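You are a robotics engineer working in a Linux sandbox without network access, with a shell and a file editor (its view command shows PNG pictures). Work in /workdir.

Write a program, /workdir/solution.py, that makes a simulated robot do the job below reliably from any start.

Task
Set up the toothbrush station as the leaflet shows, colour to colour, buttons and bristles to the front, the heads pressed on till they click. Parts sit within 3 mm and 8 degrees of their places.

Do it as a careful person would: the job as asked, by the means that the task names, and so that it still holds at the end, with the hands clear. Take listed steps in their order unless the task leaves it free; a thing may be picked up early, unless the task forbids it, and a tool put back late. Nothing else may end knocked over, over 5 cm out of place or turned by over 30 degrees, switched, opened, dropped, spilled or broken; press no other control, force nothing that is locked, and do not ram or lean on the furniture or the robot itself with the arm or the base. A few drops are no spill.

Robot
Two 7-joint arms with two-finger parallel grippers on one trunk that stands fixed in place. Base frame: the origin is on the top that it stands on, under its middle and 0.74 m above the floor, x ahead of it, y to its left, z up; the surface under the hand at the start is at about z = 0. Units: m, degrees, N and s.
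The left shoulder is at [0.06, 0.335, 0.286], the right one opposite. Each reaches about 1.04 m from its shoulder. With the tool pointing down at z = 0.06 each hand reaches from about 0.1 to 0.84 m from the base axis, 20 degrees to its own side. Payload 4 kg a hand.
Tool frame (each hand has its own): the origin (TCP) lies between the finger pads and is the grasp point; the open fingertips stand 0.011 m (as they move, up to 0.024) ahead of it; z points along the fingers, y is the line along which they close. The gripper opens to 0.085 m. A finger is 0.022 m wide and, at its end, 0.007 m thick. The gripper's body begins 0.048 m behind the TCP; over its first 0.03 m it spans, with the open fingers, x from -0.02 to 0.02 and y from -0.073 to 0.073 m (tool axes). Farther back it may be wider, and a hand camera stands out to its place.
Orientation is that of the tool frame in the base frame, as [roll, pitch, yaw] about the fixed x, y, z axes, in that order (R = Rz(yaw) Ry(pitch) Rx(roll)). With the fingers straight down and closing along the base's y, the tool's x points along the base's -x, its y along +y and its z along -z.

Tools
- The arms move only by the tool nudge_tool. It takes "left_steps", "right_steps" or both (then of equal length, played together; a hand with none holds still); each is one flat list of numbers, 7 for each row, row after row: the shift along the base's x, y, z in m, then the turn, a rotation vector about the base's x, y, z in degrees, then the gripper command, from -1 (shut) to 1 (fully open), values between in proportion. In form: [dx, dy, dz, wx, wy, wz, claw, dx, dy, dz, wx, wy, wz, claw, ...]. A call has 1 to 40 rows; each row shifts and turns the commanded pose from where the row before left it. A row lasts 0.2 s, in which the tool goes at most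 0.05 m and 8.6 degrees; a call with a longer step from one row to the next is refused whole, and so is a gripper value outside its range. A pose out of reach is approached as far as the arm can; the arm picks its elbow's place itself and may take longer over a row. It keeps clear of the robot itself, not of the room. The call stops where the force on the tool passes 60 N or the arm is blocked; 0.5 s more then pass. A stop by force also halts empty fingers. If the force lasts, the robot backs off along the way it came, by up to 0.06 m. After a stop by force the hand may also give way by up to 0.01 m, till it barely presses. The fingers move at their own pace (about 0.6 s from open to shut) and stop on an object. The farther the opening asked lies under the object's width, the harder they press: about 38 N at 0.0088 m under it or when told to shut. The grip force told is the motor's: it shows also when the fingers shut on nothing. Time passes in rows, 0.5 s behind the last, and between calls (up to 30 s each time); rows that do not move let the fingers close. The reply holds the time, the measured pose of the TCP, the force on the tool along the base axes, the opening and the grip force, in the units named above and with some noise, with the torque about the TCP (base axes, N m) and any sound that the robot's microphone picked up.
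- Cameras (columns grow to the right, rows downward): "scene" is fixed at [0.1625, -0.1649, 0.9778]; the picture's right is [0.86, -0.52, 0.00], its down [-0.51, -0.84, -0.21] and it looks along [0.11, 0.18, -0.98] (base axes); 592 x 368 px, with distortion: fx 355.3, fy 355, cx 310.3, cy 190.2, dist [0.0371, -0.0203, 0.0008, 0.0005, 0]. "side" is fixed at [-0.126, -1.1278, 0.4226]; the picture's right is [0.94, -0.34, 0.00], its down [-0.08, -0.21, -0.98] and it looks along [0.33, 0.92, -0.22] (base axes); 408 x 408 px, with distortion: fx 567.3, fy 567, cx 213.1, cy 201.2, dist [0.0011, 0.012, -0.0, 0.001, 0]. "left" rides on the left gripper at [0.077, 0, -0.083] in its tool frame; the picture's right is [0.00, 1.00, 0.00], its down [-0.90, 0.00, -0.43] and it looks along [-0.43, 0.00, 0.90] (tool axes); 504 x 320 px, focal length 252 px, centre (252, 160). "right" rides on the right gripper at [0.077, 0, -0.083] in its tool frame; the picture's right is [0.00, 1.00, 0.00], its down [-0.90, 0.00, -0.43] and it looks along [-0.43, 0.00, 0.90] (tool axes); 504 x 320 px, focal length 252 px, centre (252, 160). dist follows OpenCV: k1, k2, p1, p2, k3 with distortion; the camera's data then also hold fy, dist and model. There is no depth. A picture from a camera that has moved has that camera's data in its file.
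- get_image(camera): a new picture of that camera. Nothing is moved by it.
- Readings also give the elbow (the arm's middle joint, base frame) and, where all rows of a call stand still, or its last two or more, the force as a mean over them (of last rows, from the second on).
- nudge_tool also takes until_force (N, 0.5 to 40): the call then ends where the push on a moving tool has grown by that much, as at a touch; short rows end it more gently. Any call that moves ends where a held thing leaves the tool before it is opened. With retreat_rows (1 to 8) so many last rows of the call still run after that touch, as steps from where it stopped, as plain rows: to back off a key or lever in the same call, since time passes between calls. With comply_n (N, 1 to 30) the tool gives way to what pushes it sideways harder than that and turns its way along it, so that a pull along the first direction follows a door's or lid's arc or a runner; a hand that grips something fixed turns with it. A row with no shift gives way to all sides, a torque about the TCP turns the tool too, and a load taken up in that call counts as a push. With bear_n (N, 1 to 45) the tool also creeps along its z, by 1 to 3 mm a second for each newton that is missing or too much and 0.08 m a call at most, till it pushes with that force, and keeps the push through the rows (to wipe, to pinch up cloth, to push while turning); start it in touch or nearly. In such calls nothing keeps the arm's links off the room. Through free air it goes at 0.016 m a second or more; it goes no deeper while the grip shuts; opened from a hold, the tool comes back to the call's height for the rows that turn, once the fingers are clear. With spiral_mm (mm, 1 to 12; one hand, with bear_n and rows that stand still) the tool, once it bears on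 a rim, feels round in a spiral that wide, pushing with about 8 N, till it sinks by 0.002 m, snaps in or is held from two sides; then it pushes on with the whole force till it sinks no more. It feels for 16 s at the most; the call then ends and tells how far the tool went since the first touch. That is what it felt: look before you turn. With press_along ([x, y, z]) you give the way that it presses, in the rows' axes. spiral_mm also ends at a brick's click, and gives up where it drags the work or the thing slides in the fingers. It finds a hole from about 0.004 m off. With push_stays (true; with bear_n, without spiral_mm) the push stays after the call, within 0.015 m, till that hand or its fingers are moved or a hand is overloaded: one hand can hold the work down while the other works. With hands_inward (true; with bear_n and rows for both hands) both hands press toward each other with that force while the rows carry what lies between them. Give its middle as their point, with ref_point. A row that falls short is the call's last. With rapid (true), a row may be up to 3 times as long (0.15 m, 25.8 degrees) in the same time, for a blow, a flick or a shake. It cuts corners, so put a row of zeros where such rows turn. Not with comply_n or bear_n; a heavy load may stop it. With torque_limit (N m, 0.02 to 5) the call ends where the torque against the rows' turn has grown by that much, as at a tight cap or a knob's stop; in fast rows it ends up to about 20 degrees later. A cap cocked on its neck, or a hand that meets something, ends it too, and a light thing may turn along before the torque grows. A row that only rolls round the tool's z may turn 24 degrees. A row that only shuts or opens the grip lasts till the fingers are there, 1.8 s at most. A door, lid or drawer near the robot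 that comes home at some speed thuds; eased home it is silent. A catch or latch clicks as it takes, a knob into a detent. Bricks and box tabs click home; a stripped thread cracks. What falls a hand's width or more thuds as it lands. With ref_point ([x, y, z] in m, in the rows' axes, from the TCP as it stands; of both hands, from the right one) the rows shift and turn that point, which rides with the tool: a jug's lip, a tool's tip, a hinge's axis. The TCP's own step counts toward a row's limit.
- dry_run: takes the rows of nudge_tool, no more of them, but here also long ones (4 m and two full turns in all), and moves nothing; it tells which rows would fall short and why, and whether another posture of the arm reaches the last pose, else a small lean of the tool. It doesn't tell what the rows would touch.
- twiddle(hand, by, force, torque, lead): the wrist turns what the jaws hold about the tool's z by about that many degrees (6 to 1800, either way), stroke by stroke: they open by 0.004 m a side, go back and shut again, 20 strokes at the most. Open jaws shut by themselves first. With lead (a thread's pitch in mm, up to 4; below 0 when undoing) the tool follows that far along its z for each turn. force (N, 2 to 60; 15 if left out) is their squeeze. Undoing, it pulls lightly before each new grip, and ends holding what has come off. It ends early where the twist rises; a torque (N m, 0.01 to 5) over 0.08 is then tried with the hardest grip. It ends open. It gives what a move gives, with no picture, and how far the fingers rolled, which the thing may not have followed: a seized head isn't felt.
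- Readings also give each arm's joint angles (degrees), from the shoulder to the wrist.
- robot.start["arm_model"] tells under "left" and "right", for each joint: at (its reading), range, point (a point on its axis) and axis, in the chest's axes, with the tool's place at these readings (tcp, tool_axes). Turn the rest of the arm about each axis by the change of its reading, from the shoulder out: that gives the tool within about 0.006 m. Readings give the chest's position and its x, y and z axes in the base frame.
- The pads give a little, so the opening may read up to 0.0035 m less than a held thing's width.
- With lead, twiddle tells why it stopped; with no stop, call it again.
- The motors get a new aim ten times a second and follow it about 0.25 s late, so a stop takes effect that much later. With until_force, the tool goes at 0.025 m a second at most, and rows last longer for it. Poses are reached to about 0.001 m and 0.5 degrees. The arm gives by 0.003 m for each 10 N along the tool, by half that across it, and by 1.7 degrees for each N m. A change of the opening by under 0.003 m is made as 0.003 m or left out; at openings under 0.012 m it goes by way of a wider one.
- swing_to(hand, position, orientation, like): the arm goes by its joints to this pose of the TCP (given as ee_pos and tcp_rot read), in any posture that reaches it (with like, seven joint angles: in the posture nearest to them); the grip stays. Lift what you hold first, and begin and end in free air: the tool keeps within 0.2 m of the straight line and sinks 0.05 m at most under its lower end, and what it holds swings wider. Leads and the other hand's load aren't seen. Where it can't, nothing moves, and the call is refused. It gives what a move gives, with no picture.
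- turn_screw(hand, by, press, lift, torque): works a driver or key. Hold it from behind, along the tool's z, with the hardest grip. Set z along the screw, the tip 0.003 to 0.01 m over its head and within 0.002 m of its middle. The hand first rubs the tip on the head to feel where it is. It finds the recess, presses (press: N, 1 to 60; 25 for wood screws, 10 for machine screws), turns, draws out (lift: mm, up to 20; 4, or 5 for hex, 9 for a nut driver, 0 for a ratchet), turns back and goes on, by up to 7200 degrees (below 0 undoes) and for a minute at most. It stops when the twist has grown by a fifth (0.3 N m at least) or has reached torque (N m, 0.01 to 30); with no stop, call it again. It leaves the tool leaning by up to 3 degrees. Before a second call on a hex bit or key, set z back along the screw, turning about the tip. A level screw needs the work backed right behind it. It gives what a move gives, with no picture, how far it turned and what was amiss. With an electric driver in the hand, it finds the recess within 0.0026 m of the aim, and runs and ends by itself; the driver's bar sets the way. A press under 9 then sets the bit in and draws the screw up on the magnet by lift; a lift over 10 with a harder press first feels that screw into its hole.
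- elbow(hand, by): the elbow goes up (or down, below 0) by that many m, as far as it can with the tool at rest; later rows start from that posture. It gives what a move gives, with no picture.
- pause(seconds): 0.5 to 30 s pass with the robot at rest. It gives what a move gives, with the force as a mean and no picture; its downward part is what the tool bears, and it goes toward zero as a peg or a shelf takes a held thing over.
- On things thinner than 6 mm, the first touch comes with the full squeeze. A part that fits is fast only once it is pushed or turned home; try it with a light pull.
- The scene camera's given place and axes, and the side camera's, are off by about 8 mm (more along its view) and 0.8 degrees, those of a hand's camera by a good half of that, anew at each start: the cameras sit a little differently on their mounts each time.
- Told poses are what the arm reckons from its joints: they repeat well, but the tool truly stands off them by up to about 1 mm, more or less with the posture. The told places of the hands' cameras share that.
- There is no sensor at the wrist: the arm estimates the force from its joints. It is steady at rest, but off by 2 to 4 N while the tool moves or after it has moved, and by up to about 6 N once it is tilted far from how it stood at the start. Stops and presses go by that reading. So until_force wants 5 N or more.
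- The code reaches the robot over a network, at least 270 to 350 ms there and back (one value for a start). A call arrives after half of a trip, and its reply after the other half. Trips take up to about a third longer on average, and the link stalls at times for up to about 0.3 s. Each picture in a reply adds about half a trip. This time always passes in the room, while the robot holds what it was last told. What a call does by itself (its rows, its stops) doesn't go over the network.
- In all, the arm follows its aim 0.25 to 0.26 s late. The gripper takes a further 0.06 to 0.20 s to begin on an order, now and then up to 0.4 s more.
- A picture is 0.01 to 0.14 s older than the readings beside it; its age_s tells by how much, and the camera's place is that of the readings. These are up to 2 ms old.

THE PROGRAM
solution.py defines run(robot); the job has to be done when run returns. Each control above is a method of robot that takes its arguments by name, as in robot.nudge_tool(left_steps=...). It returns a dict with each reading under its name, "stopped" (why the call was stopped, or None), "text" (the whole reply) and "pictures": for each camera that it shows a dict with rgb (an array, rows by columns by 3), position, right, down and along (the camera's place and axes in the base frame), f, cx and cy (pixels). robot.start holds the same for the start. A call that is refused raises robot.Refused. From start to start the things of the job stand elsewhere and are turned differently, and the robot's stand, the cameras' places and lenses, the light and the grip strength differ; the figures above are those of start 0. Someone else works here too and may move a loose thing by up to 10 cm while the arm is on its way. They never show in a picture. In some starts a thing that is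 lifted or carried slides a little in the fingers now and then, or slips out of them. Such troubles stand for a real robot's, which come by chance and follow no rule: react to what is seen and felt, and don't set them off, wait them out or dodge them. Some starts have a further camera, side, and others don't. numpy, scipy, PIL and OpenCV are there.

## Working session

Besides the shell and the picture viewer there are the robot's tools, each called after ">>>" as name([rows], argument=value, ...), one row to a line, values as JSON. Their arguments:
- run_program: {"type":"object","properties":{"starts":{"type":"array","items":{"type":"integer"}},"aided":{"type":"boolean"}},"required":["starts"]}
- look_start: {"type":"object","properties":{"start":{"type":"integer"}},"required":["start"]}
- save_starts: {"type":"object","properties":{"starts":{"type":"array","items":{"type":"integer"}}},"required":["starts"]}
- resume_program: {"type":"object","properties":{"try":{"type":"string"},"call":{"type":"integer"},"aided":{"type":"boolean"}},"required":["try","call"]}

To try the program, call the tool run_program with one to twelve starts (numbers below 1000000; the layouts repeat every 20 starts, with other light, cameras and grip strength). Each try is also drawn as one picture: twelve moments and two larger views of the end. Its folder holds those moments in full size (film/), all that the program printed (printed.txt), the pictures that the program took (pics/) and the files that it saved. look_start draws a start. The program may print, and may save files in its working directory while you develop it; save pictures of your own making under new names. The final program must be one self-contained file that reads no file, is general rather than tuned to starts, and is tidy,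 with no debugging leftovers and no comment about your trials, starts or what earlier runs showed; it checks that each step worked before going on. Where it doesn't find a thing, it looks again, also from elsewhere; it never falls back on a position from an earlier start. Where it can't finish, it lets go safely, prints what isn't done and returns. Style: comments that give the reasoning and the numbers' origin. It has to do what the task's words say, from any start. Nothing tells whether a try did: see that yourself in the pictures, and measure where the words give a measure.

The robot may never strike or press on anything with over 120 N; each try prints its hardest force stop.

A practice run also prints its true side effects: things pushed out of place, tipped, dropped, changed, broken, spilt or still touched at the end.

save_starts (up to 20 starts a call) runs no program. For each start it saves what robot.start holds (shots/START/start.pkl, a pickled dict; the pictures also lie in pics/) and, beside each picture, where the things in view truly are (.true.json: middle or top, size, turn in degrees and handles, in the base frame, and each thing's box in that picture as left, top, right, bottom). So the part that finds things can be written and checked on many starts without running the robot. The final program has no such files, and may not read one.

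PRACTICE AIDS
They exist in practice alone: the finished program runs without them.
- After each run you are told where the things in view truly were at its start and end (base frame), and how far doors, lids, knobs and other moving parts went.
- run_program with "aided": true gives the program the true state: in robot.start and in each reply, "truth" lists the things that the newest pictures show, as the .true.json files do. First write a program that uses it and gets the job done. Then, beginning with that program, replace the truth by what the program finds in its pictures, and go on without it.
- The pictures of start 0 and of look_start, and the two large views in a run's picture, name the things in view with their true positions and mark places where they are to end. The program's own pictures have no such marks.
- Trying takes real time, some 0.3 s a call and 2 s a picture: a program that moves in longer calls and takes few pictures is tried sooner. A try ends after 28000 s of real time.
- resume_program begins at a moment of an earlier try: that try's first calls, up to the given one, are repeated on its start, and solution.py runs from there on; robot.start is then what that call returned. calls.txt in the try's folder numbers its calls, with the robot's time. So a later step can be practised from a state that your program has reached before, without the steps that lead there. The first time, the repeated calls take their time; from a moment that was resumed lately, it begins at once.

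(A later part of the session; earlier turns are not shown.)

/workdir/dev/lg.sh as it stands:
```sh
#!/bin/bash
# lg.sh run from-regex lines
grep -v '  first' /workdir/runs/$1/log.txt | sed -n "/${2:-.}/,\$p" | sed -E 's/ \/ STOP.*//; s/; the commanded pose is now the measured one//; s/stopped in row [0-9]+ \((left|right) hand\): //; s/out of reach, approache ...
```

>>> run_program(starts=[1031,1030,1025,1026])

```text
start 1031: the program ran to its end; ended at 803 s after 319 calls; force stops 0; side effects: none; picture: runs/039_start1031/film.png
truly, at the start (base frame, m): blue brush handle middle [0.37, 0.19, 0.084], turned -90.0 degrees; blue brush ring middle [0.145, 0.319, 0.005], turned -129.0 degrees; orange brush handle middle [0.37, 0.32, 0.084], turned -90.0 degrees; orange brush ring middle [0.215, -0.076, 0.014], turned -55.0 degrees; pink brush handle middle [0.37, 0.255, 0.084], turned -90.0 degrees; pink brush ring middle [0.16, 0.086, 0.005], turned -87.0 degrees; sand timer middle [0.124, -0.056, 0.012], turned -90.0 degrees; sonic brush head middle [0.362, -0.135, 0.044], turned -90.0 degrees; sonic brush head middle [0.362, -0.195, 0.044], turned -90.0 degrees; sonic brush head middle [0.362, -0.255, 0.044], turned -90.0 degrees; toothbrush leaflet middle [0.581, -0.01, 0.133], turned -90.0 degrees; toothbrush station middle [0.3, 0.03, 0.021], turned -90.0 degrees; green work board middle [0.31, 0.03, 0.012], turned -90.0 degrees
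truly, at the end (base frame, m): blue brush handle middle [0.3, 0.098, 0.092], turned -90.0 degrees; blue brush ring middle [0.3, 0.099, 0.147], turned -130.0 degrees; orange brush handle middle [0.3, 0.046, 0.092], turned -90.0 degrees; orange brush ring middle [0.3, 0.047, 0.147], turned -53.0 degrees; pink brush handle middle [0.3, -0.006, 0.092], turned -90.0 degrees; pink brush ring middle [0.3, -0.006, 0.147], turned -85.0 degrees; sand timer middle [0.3, -0.055, 0.055], turned -170.0 degrees; sonic brush head middle [0.298, -0.006, 0.187], turned -90.0 degrees; sonic brush head middle [0.298, 0.046, 0.187], turned -90.0 degrees; sonic brush head middle [0.298, 0.098, 0.187], turned -91.0 degrees
blue ring: it is no longer where it was
The station is set up.

start 1030: the program ran to its end; ended at 704 s after 279 calls; force stops 0; side effects: none; picture: runs/039_start1030/film.png
truly, at the start (base frame, m): blue brush handle middle [0.37, 0.24, 0.084], turned -90.0 degrees; blue brush ring middle [0.156, 0.217, 0.005], turned 86.0 degrees; orange brush handle middle [0.37, 0.37, 0.084], turned -90.0 degrees; orange brush ring middle [0.162, 0.291, 0.009], turned -87.0 degrees; pink brush handle middle [0.37, 0.305, 0.084], turned -90.0 degrees; pink brush ring middle [0.157, 0.39, 0.005], turned -62.0 degrees; sand timer middle [0.244, -0.301, 0.012], turned 1.0 degrees; sonic brush head middle [0.362, -0.085, 0.044], turned -90.0 degrees; sonic brush head middle [0.362, -0.145, 0.044], turned -90.0 degrees; sonic brush head middle [0.362, -0.205, 0.044], turned -90.0 degrees; toothbrush leaflet middle [0.579, -0.021, 0.133], turned -89.0 degrees; toothbrush station middle [0.3, 0.08, 0.021], turned -90.0 degrees; green work board middle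 [0.31, 0.08, 0.012], turned -90.0 degrees
truly, at the end (base frame, m): blue brush handle middle [0.3, 0.148, 0.092], turned -91.0 degrees; blue brush ring middle [0.301, 0.148, 0.147], turned 86.0 degrees; orange brush handle middle [0.3, 0.096, 0.092], turned -90.0 degrees; orange brush ring middle [0.3, 0.096, 0.147], turned -112.0 degrees; pink brush handle middle [0.3, 0.044, 0.092], turned -90.0 degrees; pink brush ring middle [0.3, 0.044, 0.147], turned -67.0 degrees; sand timer middle [0.299, -0.004, 0.055], turned -162.0 degrees; sonic brush head middle [0.298, 0.044, 0.187], turned -91.0 degrees; sonic brush head middle [0.297, 0.096, 0.187], turned -90.0 degrees; sonic brush head middle [0.297, 0.148, 0.187], turned -89.0 degrees
The station is set up.

start 1025: the program ran to its end; ended at 888 s after 355 calls; force stops 0; side effects: none; picture: runs/039_start1025/film.png
truly, at the start (base frame, m): blue brush handle middle [0.37, 0.04, 0.084], turned -90.0 degrees; blue brush ring middle [0.199, 0.121, 0.014], turned -125.0 degrees; orange brush handle middle [0.37, 0.17, 0.084], turned -90.0 degrees; orange brush ring middle [0.208, -0.253, 0.014], turned 11.0 degrees; pink brush handle middle [0.37, 0.105, 0.084], turned -90.0 degrees; pink brush ring middle [0.154, 0.03, 0.005], turned 23.0 degrees; sand timer middle [0.212, -0.367, 0.047], turned -164.0 degrees; sonic brush head middle [0.362, -0.285, 0.044], turned -90.0 degrees; sonic brush head middle [0.362, -0.345, 0.044], turned -90.0 degrees; sonic brush head middle [0.362, -0.405, 0.044], turned -90.0 degrees; toothbrush leaflet middle [0.571, -0.084, 0.133], turned -91.0 degrees; toothbrush station middle [0.3, -0.12, 0.021], turned -90.0 degrees; green work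 board middle [0.31, -0.12, 0.012], turned -90.0 degrees
truly, at the end (base frame, m): blue brush handle middle [0.3, -0.052, 0.092], turned -90.0 degrees; blue brush ring middle [0.3, -0.051, 0.147], turned -124.0 degrees; orange brush handle middle [0.3, -0.104, 0.092], turned -90.0 degrees; orange brush ring middle [0.301, -0.103, 0.147], turned -93.0 degrees; pink brush handle middle [0.3, -0.156, 0.092], turned -90.0 degrees; pink brush ring middle [0.299, -0.156, 0.147], turned 23.0 degrees; sand timer middle [0.301, -0.204, 0.055], turned 166.0 degrees; sonic brush head middle [0.297, -0.156, 0.187], turned -91.0 degrees; sonic brush head middle [0.297, -0.104, 0.187], turned -89.0 degrees; sonic brush head middle [0.298, -0.052, 0.187], turned -90.0 degrees; toothbrush leaflet middle [0.571, -0.084, 0.133], turned -91.0 degrees; toothbrush station middle [0.3, -0.12, 0.021], turned -90.0 degrees; green work board middle [0.31, -0.12, 0.012], turned -90.0 degrees
orange handle: it slipped out of the fingers
orange handle: it slipped out of the fingers
orange ring: it slipped out of the fingers
head for the blue handle: it slipped out of the fingers
The station is set up.

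start 1026: the program ran to its end; ended at 726 s after 291 calls; force stops 0; side effects: none; picture: runs/039_start1026/film.png
truly, at the start (base frame, m): blue brush handle middle [0.37, 0.04, 0.084], turned -90.0 degrees; blue brush ring middle [0.173, 0.272, 0.005], turned 132.0 degrees; orange brush handle middle [0.37, 0.17, 0.084], turned -90.0 degrees; orange brush ring middle [0.173, 0.123, 0.014], turned 112.0 degrees; pink brush handle middle [0.37, 0.105, 0.084], turned -90.0 degrees; pink brush ring middle [0.2, -0.023, 0.014], turned -53.0 degrees; sand timer middle [0.132, -0.272, 0.012], turned 90.0 degrees; sonic brush head middle [0.362, -0.285, 0.044], turned -90.0 degrees; sonic brush head middle [0.362, -0.345, 0.044], turned -90.0 degrees; sonic brush head middle [0.362, -0.405, 0.044], turned -90.0 degrees; toothbrush leaflet middle [0.568, -0.187, 0.133], turned -91.0 degrees; toothbrush station middle [0.3, -0.12, 0.021], turned -90.0 degrees; green work board middle [0.31, -0.12, 0.012], turned -90.0 degrees
truly, at the end (base frame, m): blue brush handle middle [0.3, -0.052, 0.092], turned -90.0 degrees; blue brush ring middle [0.301, -0.052, 0.147], turned 160.0 degrees; orange brush handle middle [0.3, -0.104, 0.092], turned -90.0 degrees; orange brush ring middle [0.301, -0.104, 0.147], turned 112.0 degrees; pink brush handle middle [0.3, -0.156, 0.092], turned -90.0 degrees; pink brush ring middle [0.3, -0.156, 0.147], turned -53.0 degrees; sand timer middle [0.301, -0.204, 0.055], turned 54.0 degrees; sonic brush head middle [0.297, -0.156, 0.187], turned -90.0 degrees; sonic brush head middle [0.297, -0.104, 0.187], turned -91.0 degrees; sonic brush head middle [0.297, -0.052, 0.187], turned -90.0 degrees; toothbrush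 leaflet middle [0.568, -0.187, 0.133], turned -91.0 degrees; toothbrush station middle [0.3, -0.12, 0.021], turned -90.0 degrees; green work board middle [0.31, -0.12, 0.012], turned -90.0 degrees
The station is set up.
```

View /workdir/runs/039_start1025/film.png

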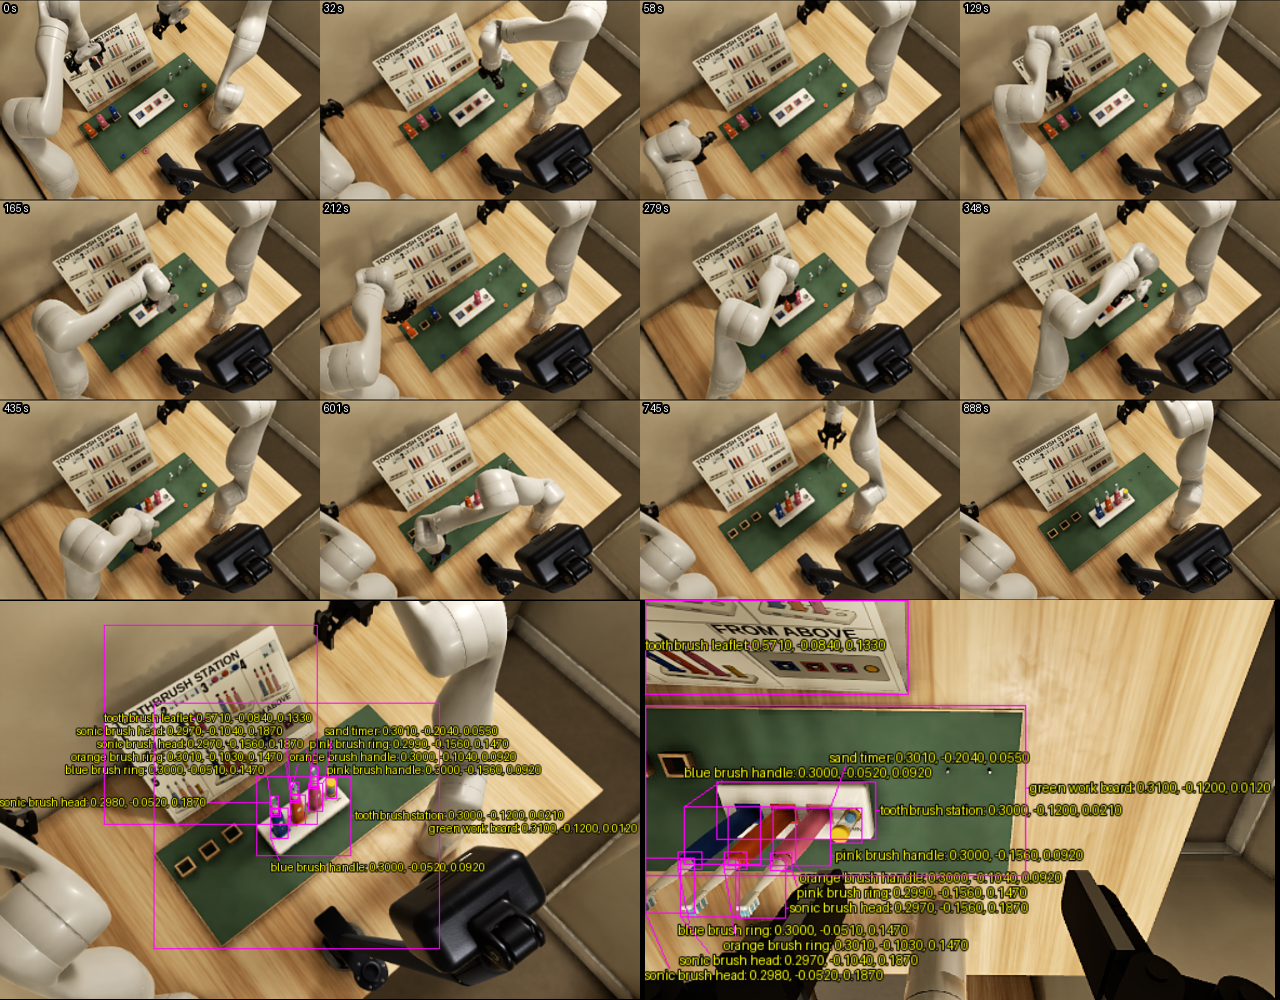

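View /workdir/runs/039_start1031/film.png

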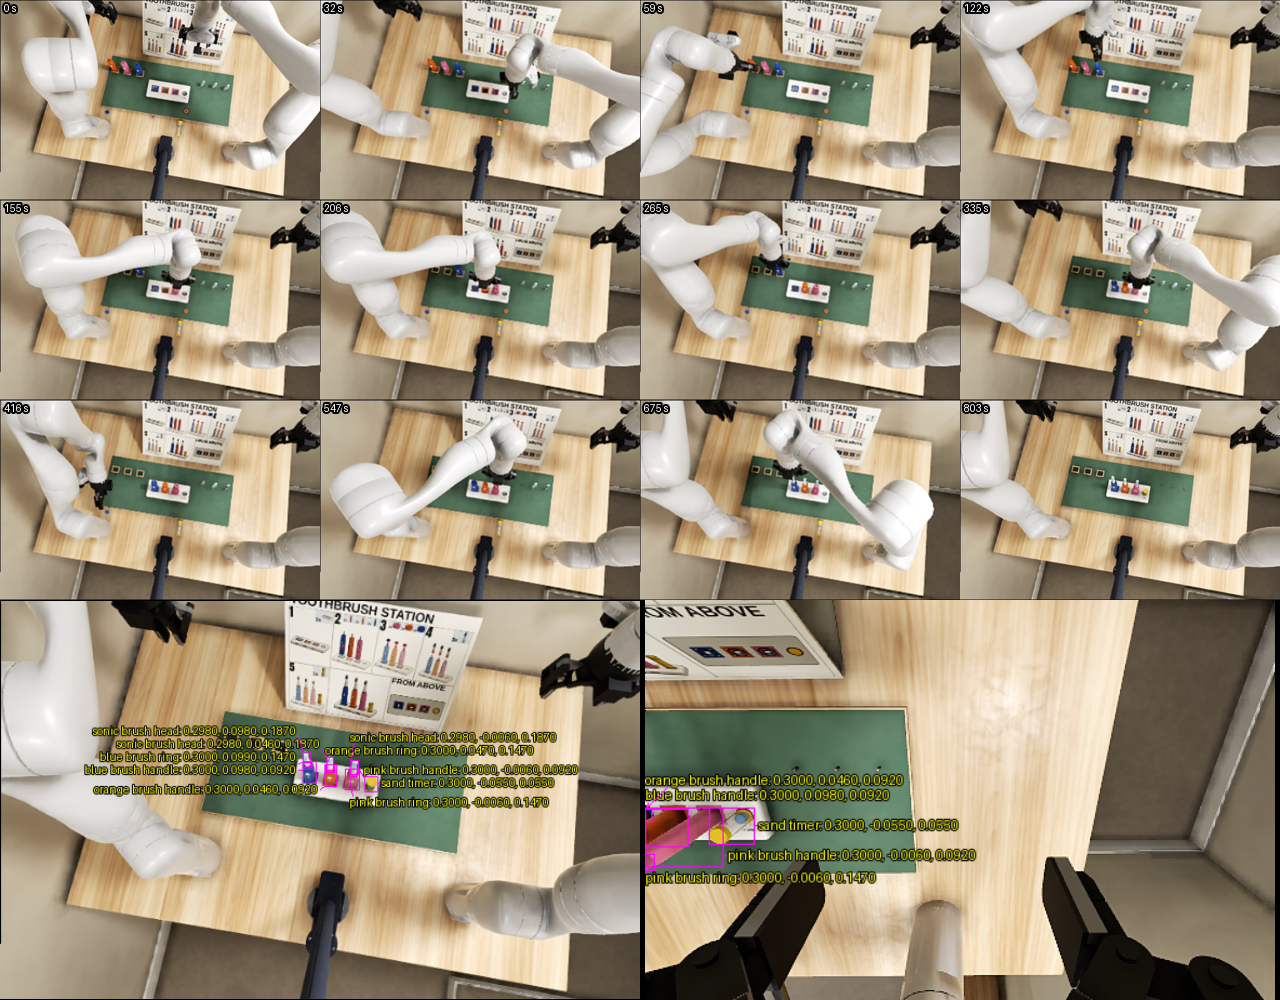

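```bash
cd /workdir && md5sum solution.py && cat dev/odd.sh && dev/odd.sh 039_start1025 039_start1031 039_start1030 039_start1026 | cut -c1-260 | head -70; ls runs/039_start1025
```

```text
3babab1a911576bea49e85ba7ce9b2f8  solution.py
#!/bin/bash
# odd.sh RUN... : only the unusual lines
for r in "$@"; do echo "== $r"; /workdir/dev/lg.sh $r bearings 2000 ${W:-150} | awk '/press off/{skip=0} {print}' | grep '!\|~\|s end\|ASIDE' | grep -v '~moved [a-z]* brush\( ring\)\? .* by [2-5] t[0-3]$' | head -${N:-25}; done
== 039_start1025
== 039_start1031
== 039_start1030
== 039_start1026
calls.txt
film
film.png
pics
printed.txt
solution.pygrep: /workdir/runs/039_start1025/log.txt: No such file or directory
grep: /workdir/runs/039_start1031/log.txt: No such file or directory
grep: /workdir/runs/039_start1030/log.txt: No such file or directory
grep: /workdir/runs/039_start1026/log.txt: No such file or directory
```

```bash
cd /workdir && head -c 900 runs/039_start1025/calls.txt; echo; for r in runs/039_*; do echo $r; grep -ic "click\|snap" $r/calls.txt; grep -i "thud\|heard" $r/calls.txt | cut -c1-200 | head; done
```

```text
1 7.6 s swing_to
2 9.3 s nudge_tool
3 11.6 s elbow
4 20.9 s swing_to
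5 23.0 s nudge_tool
6 23.3 s get_image
7 26.6 s nudge_tool
8 26.9 s get_image
9 32.2 s nudge_tool
10 32.5 s get_image
11 35.8 s nudge_tool
12 36.1 s get_image
13 39.6 s nudge_tool
14 42.3 s elbow
15 42.6 s get_image
16 46.7 s nudge_tool
17 47.0 s get_image
18 52.3 s nudge_tool
19 54.5 s nudge_tool
20 56.5 s nudge_tool
21 57.7 s nudge_tool
22 58.0 s get_image
23 61.2 s nudge_tool
24 61.5 s get_image
25 64.9 s nudge_tool
26 65.2 s get_image
27 68.6 s nudge_tool
28 70.8 s elbow
29 71.1 s get_image
30 74.5 s nudge_tool
31 74.7 s get_image
32 78.2 s nudge_tool
33 80.5 s elbow
34 80.8 s get_image
35 114.5 s nudge_tool
36 115.7 s nudge_tool
37 116.0 s get_image
38 121.0 s nudge_tool
39 122.3 s nudge_tool
40 123.5 s nudge_tool
41 123.8 s get_image
42 129.4 s nudge_tool
43 133.0 s nudge_tool
44 133.3 s get_image
45 137.9 s nudge
runs/039_start1025
0
runs/039_start1026
0
runs/039_start1030
0
runs/039_start1031
0
```

>>> run_program(starts=[1040,1043,1054,1058,1067,1069])

```text
start 1040: the program ran to its end; ended at 664 s after 260 calls; force stops 0; side effects: none; picture: runs/040_start1040/film.png
truly, at the start (base frame, m): blue brush handle middle [0.37, 0.09, 0.084], turned -90.0 degrees; blue brush ring middle [0.153, 0.085, 0.005], turned -23.0 degrees; orange brush handle middle [0.37, 0.22, 0.084], turned -90.0 degrees; orange brush ring middle [0.194, -0.071, 0.014], turned -56.0 degrees; pink brush handle middle [0.37, 0.155, 0.084], turned -90.0 degrees; pink brush ring middle [0.201, -0.131, 0.014], turned 56.0 degrees; sand timer middle [0.247, -0.215, 0.047], turned 74.0 degrees; sonic brush head middle [0.362, -0.235, 0.044], turned -90.0 degrees; sonic brush head middle [0.362, -0.295, 0.044], turned -90.0 degrees; sonic brush head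 middle [0.362, -0.355, 0.044], turned -90.0 degrees; toothbrush leaflet middle [0.58, 0.029, 0.133], turned -87.0 degrees; toothbrush station middle [0.3, -0.07, 0.021], turned -90.0 degrees; green work board middle [0.31, -0.07, 0.012], turned -90.0 degrees
truly, at the end (base frame, m): blue brush handle middle [0.3, -0.002, 0.092], turned -90.0 degrees; blue brush ring middle [0.3, -0.001, 0.147], turned -22.0 degrees; orange brush handle middle [0.3, -0.054, 0.092], turned -90.0 degrees; orange brush ring middle [0.3, -0.053, 0.147], turned -55.0 degrees; pink brush handle middle [0.3, -0.106, 0.092], turned -91.0 degrees; pink brush ring middle [0.299, -0.106, 0.147], turned 57.0 degrees; sand timer middle [0.301, -0.153, 0.055], turned 60.0 degrees; sonic brush head middle [0.297, -0.106, 0.187], turned -90.0 degrees; sonic brush head middle [0.298, -0.054, 0.187], turned -90.0 degrees; sonic brush head middle [0.298, -0.002, 0.187], turned -89.0 degrees
The station is set up.

start 1043: the program ran to its end; ended at 780 s after 296 calls; force stops 0; side effects: none; picture: runs/040_start1043/film.png
truly, at the start (base frame, m): blue brush handle middle [0.32, 0.19, 0.084], turned -90.0 degrees; orange brush handle middle [0.32, 0.32, 0.084], turned -90.0 degrees; orange brush ring middle [0.175, 0.118, 0.014], turned 105.0 degrees; pink brush handle middle [0.32, 0.255, 0.084], turned -90.0 degrees; pink brush ring middle [0.167, 0.289, 0.014], turned 171.0 degrees; sand timer middle [0.181, -0.245, 0.047], turned -173.0 degrees; sonic brush head middle [0.312, -0.135, 0.044], turned -90.0 degrees; sonic brush head middle [0.312, -0.195, 0.044], turned -90.0 degrees; sonic brush head middle [0.312, -0.255, 0.044], turned -90.0 degrees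; toothbrush leaflet middle [0.534, 0.024, 0.133], turned -90.0 degrees; toothbrush station middle [0.25, 0.03, 0.021], turned -90.0 degrees; green work board middle [0.26, 0.03, 0.012], turned -90.0 degrees
truly, at the end (base frame, m): blue brush handle middle [0.25, 0.098, 0.092], turned -90.0 degrees; blue brush ring middle [0.25, 0.099, 0.147], turned -2.0 degrees; orange brush handle middle [0.251, 0.046, 0.092], turned -90.0 degrees; orange brush ring middle [0.25, 0.047, 0.147], turned 143.0 degrees; pink brush handle middle [0.25, -0.007, 0.092], turned -90.0 degrees; pink brush ring middle [0.25, -0.006, 0.147], turned 172.0 degrees; sand timer middle [0.25, -0.054, 0.055], turned 112.0 degrees; sonic brush head middle [0.247, -0.007, 0.187], turned -89.0 degrees; sonic brush head middle [0.248, 0.046, 0.187], turned -90.0 degrees; sonic brush head middle [0.248, 0.098, 0.187], turned -90.0 degrees; toothbrush leaflet middle [0.534, 0.024, 0.133], turned -90.0 degrees
orange ring: it slipped out of the fingers
The station is set up.

start 1054: the program ran to its end; ended at 668 s after 256 calls; force stops 0; side effects: none; picture: runs/040_start1054/film.png
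truly, at the start (base frame, m): blue brush handle middle [0.42, 0.14, 0.084], turned -90.0 degrees; blue brush ring middle [0.246, 0.049, 0.014], turned 162.0 degrees; orange brush handle middle [0.42, 0.27, 0.084], turned -90.0 degrees; orange brush ring middle [0.201, -0.072, 0.005], turned -165.0 degrees; pink brush handle middle [0.42, 0.205, 0.084], turned -90.0 degrees; pink brush ring middle [0.272, 0.298, 0.014], turned -31.0 degrees; sand timer middle [0.199, -0.274, 0.038], turned 152.0 degrees; sonic brush head middle [0.412, -0.185, 0.044], turned -90.0 degrees; sonic brush head middle [0.412, -0.245, 0.044], turned -90.0 degrees; sonic brush head middle [0.412, -0.305, 0.044], turned -90.0 degrees; toothbrush station middle [0.35, -0.02, 0.021], turned -90.0 degrees; green work board middle [0.36, -0.02, 0.012], turned -90.0 degrees; toothbrush leaflet middle [0.646, -0.012, 0.133], turned -91.0 degrees
truly, at the end (base frame, m): blue brush handle middle [0.35, 0.048, 0.092], turned -90.0 degrees; blue brush ring middle [0.35, 0.048, 0.147], turned 161.0 degrees; orange brush handle middle [0.35, -0.004, 0.092], turned -90.0 degrees; orange brush ring middle [0.35, -0.004, 0.147], turned -163.0 degrees; pink brush handle middle [0.35, -0.056, 0.092], turned -90.0 degrees; pink brush ring middle [0.351, -0.055, 0.147], turned -31.0 degrees; sand timer middle [0.351, -0.104, 0.055], turned 92.0 degrees; sonic brush head middle [0.348, -0.056, 0.187], turned -91.0 degrees; sonic brush head middle [0.348, -0.004, 0.187], turned -89.0 degrees; sonic brush head middle [0.348, 0.048, 0.187], turned -88.0 degrees
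The station is set up.

start 1058: the program ran to its end; ended at 736 s after 286 calls; force stops 0; side effects: none; picture: runs/040_start1058/film.png
truly, at the start (base frame, m): blue brush handle middle [0.42, 0.04, 0.084], turned -90.0 degrees; blue brush ring middle [0.198, -0.14, 0.005], turned 21.0 degrees; orange brush handle middle [0.42, 0.17, 0.084], turned -90.0 degrees; orange brush ring middle [0.247, 0.173, 0.014], turned 62.0 degrees; pink brush handle middle [0.42, 0.105, 0.084], turned -90.0 degrees; pink brush ring middle [0.272, -0.028, 0.014], turned -40.0 degrees; sand timer middle [0.271, -0.257, 0.047], turned 91.0 degrees; sonic brush head middle [0.412, -0.285, 0.044], turned -90.0 degrees; sonic brush head middle [0.412, -0.345, 0.044], turned -90.0 degrees; sonic brush head middle [0.412, -0.405, 0.044], turned -90.0 degrees; toothbrush leaflet middle [0.626, -0.109, 0.133], turned -88.0 degrees; toothbrush station middle [0.35, -0.12, 0.021], turned -90.0 degrees; green work board middle [0.36, -0.12, 0.012], turned -90.0 degrees
truly, at the end (base frame, m): blue brush handle middle [0.35, -0.052, 0.092], turned -90.0 degrees; blue brush ring middle [0.35, -0.051, 0.147], turned 21.0 degrees; orange brush handle middle [0.35, -0.104, 0.092], turned -90.0 degrees; orange brush ring middle [0.35, -0.103, 0.147], turned 61.0 degrees; pink brush handle middle [0.35, -0.156, 0.092], turned -90.0 degrees; pink brush ring middle [0.35, -0.156, 0.147], turned -39.0 degrees; sand timer middle [0.35, -0.205, 0.055], turned 88.0 degrees; sonic brush head middle [0.347, -0.156, 0.187], turned -90.0 degrees; sonic brush head middle [0.347, -0.104, 0.187], turned -90.0 degrees; sonic brush head middle [0.348, -0.052, 0.187], turned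 -88.0 degrees; toothbrush leaflet middle [0.626, -0.109, 0.133], turned -88.0 degrees; toothbrush station middle [0.35, -0.12, 0.021], turned -90.0 degrees; green work board middle [0.36, -0.12, 0.012], turned -90.0 degrees
sand timer: it slipped out of the fingers
The station is set up.

start 1067: the program ran to its end; ended at 731 s after 280 calls; force stops 0; side effects: none; picture: runs/040_start1067/film.png
truly, at the start (base frame, m): blue brush handle middle [0.42, 0.14, 0.084], turned -90.0 degrees; blue brush ring middle [0.303, 0.226, 0.014], turned 28.0 degrees; orange brush handle middle [0.42, 0.27, 0.084], turned -90.0 degrees; orange brush ring middle [0.281, 0.316, 0.01], turned 116.0 degrees; pink brush handle middle [0.42, 0.205, 0.084], turned -90.0 degrees; pink brush ring middle [0.261, 0.147, 0.014], turned -15.0 degrees; sand timer middle [0.172, -0.194, 0.012], turned 90.0 degrees; sonic brush head middle [0.412, -0.185, 0.044], turned -90.0 degrees; sonic brush head middle [0.412, -0.245, 0.044], turned -90.0 degrees; sonic brush head middle [0.412, -0.305, 0.044], turned -90.0 degrees; toothbrush station middle [0.35, -0.02, 0.021], turned -90.0 degrees; toothbrush leaflet middle [0.636, -0.022, 0.133], turned -89.0 degrees; green work board middle [0.36, -0.02, 0.012], turned -90.0 degrees
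truly, at the end (base frame, m): blue brush handle middle [0.35, 0.048, 0.092], turned -90.0 degrees; blue brush ring middle [0.35, 0.049, 0.147], turned 28.0 degrees; orange brush handle middle [0.35, -0.004, 0.092], turned -90.0 degrees; orange brush ring middle [0.35, -0.004, 0.147], turned 108.0 degrees; pink brush handle middle [0.35, -0.056, 0.092], turned -90.0 degrees; pink brush ring middle [0.35, -0.055, 0.147], turned -16.0 degrees; sand timer middle [0.351, -0.103, 0.055], turned 78.0 degrees; sonic brush head middle [0.348, -0.056, 0.187], turned -89.0 degrees; sonic brush head middle [0.348, -0.004, 0.187], turned -88.0 degrees; sonic brush head middle [0.348, 0.048, 0.187], turned -89.0 degrees
The station is set up.

start 1069: the program ran to its end; ended at 746 s after 285 calls; force stops 0; side effects: none; picture: runs/040_start1069/film.png
truly, at the start (base frame, m): blue brush handle middle [0.42, 0.09, 0.084], turned -90.0 degrees; blue brush ring middle [0.231, 0.098, 0.014], turned -64.0 degrees; orange brush handle middle [0.42, 0.22, 0.084], turned -90.0 degrees; orange brush ring middle [0.228, -0.067, 0.014], turned -21.0 degrees; pink brush handle middle [0.42, 0.155, 0.084], turned -90.0 degrees; pink brush ring middle [0.198, 0.201, 0.005], turned -159.0 degrees; sand timer middle [0.273, -0.011, 0.047], turned 67.0 degrees; sonic brush head middle [0.412, -0.235, 0.044], turned -90.0 degrees; sonic brush head middle [0.412, -0.295, 0.044], turned -90.0 degrees; sonic brush head middle [0.412, -0.355, 0.044], turned -90.0 degrees; toothbrush leaflet middle [0.627, -0.151, 0.133], turned -94.0 degrees; toothbrush station middle [0.35, -0.07, 0.021], turned -90.0 degrees; green work board middle [0.36, -0.07, 0.012],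 turned -90.0 degrees
truly, at the end (base frame, m): blue brush handle middle [0.35, -0.002, 0.092], turned -90.0 degrees; blue brush ring middle [0.351, -0.002, 0.147], turned -64.0 degrees; orange brush handle middle [0.35, -0.054, 0.092], turned -90.0 degrees; orange brush ring middle [0.35, -0.054, 0.147], turned -23.0 degrees; pink brush handle middle [0.35, -0.106, 0.092], turned -90.0 degrees; pink brush ring middle [0.35, -0.106, 0.147], turned -160.0 degrees; sand timer middle [0.35, -0.153, 0.055], turned -79.0 degrees; sonic brush head middle [0.347, -0.106, 0.187], turned -88.0 degrees; sonic brush head middle [0.347, -0.054, 0.187], turned -89.0 degrees; sonic brush head middle [0.348, -0.002, 0.187], turned -90.0 degrees; toothbrush leaflet middle [0.627, -0.151, 0.133], turned -94.0 degrees
orange handle: it slipped out of the fingers
The station is set up.
```

```bash
cd /workdir && cat > dev/ends.py <<'E'
import sys,glob,cv2,numpy as np
ims=[]
for r in sys.argv[1:]:
    fs=sorted([f for f in glob.glob(r+'/pics/*.png') if 'left' in f or 'right' in f])[-2:]
    for f in fs:
        im=cv2.imread(f)[30:290,122:382]; im=cv2.resize(im,(320,320),interpolation=cv2.INTER_CUBIC)
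        cv2.putText(im,r[-4:],(4,18),0,.6,(0,255,255),2); ims.append(im)
while len(ims)%6: ims.append(ims[0]*0)
cv2.imwrite('/workdir/dev/m.png',np.vstack([np.hstack(ims[i:i+6]) for i in range(0,len(ims),6)]))
E
python3 dev/ends.py runs/039_* runs/040_*
```

```text
(no output)
```

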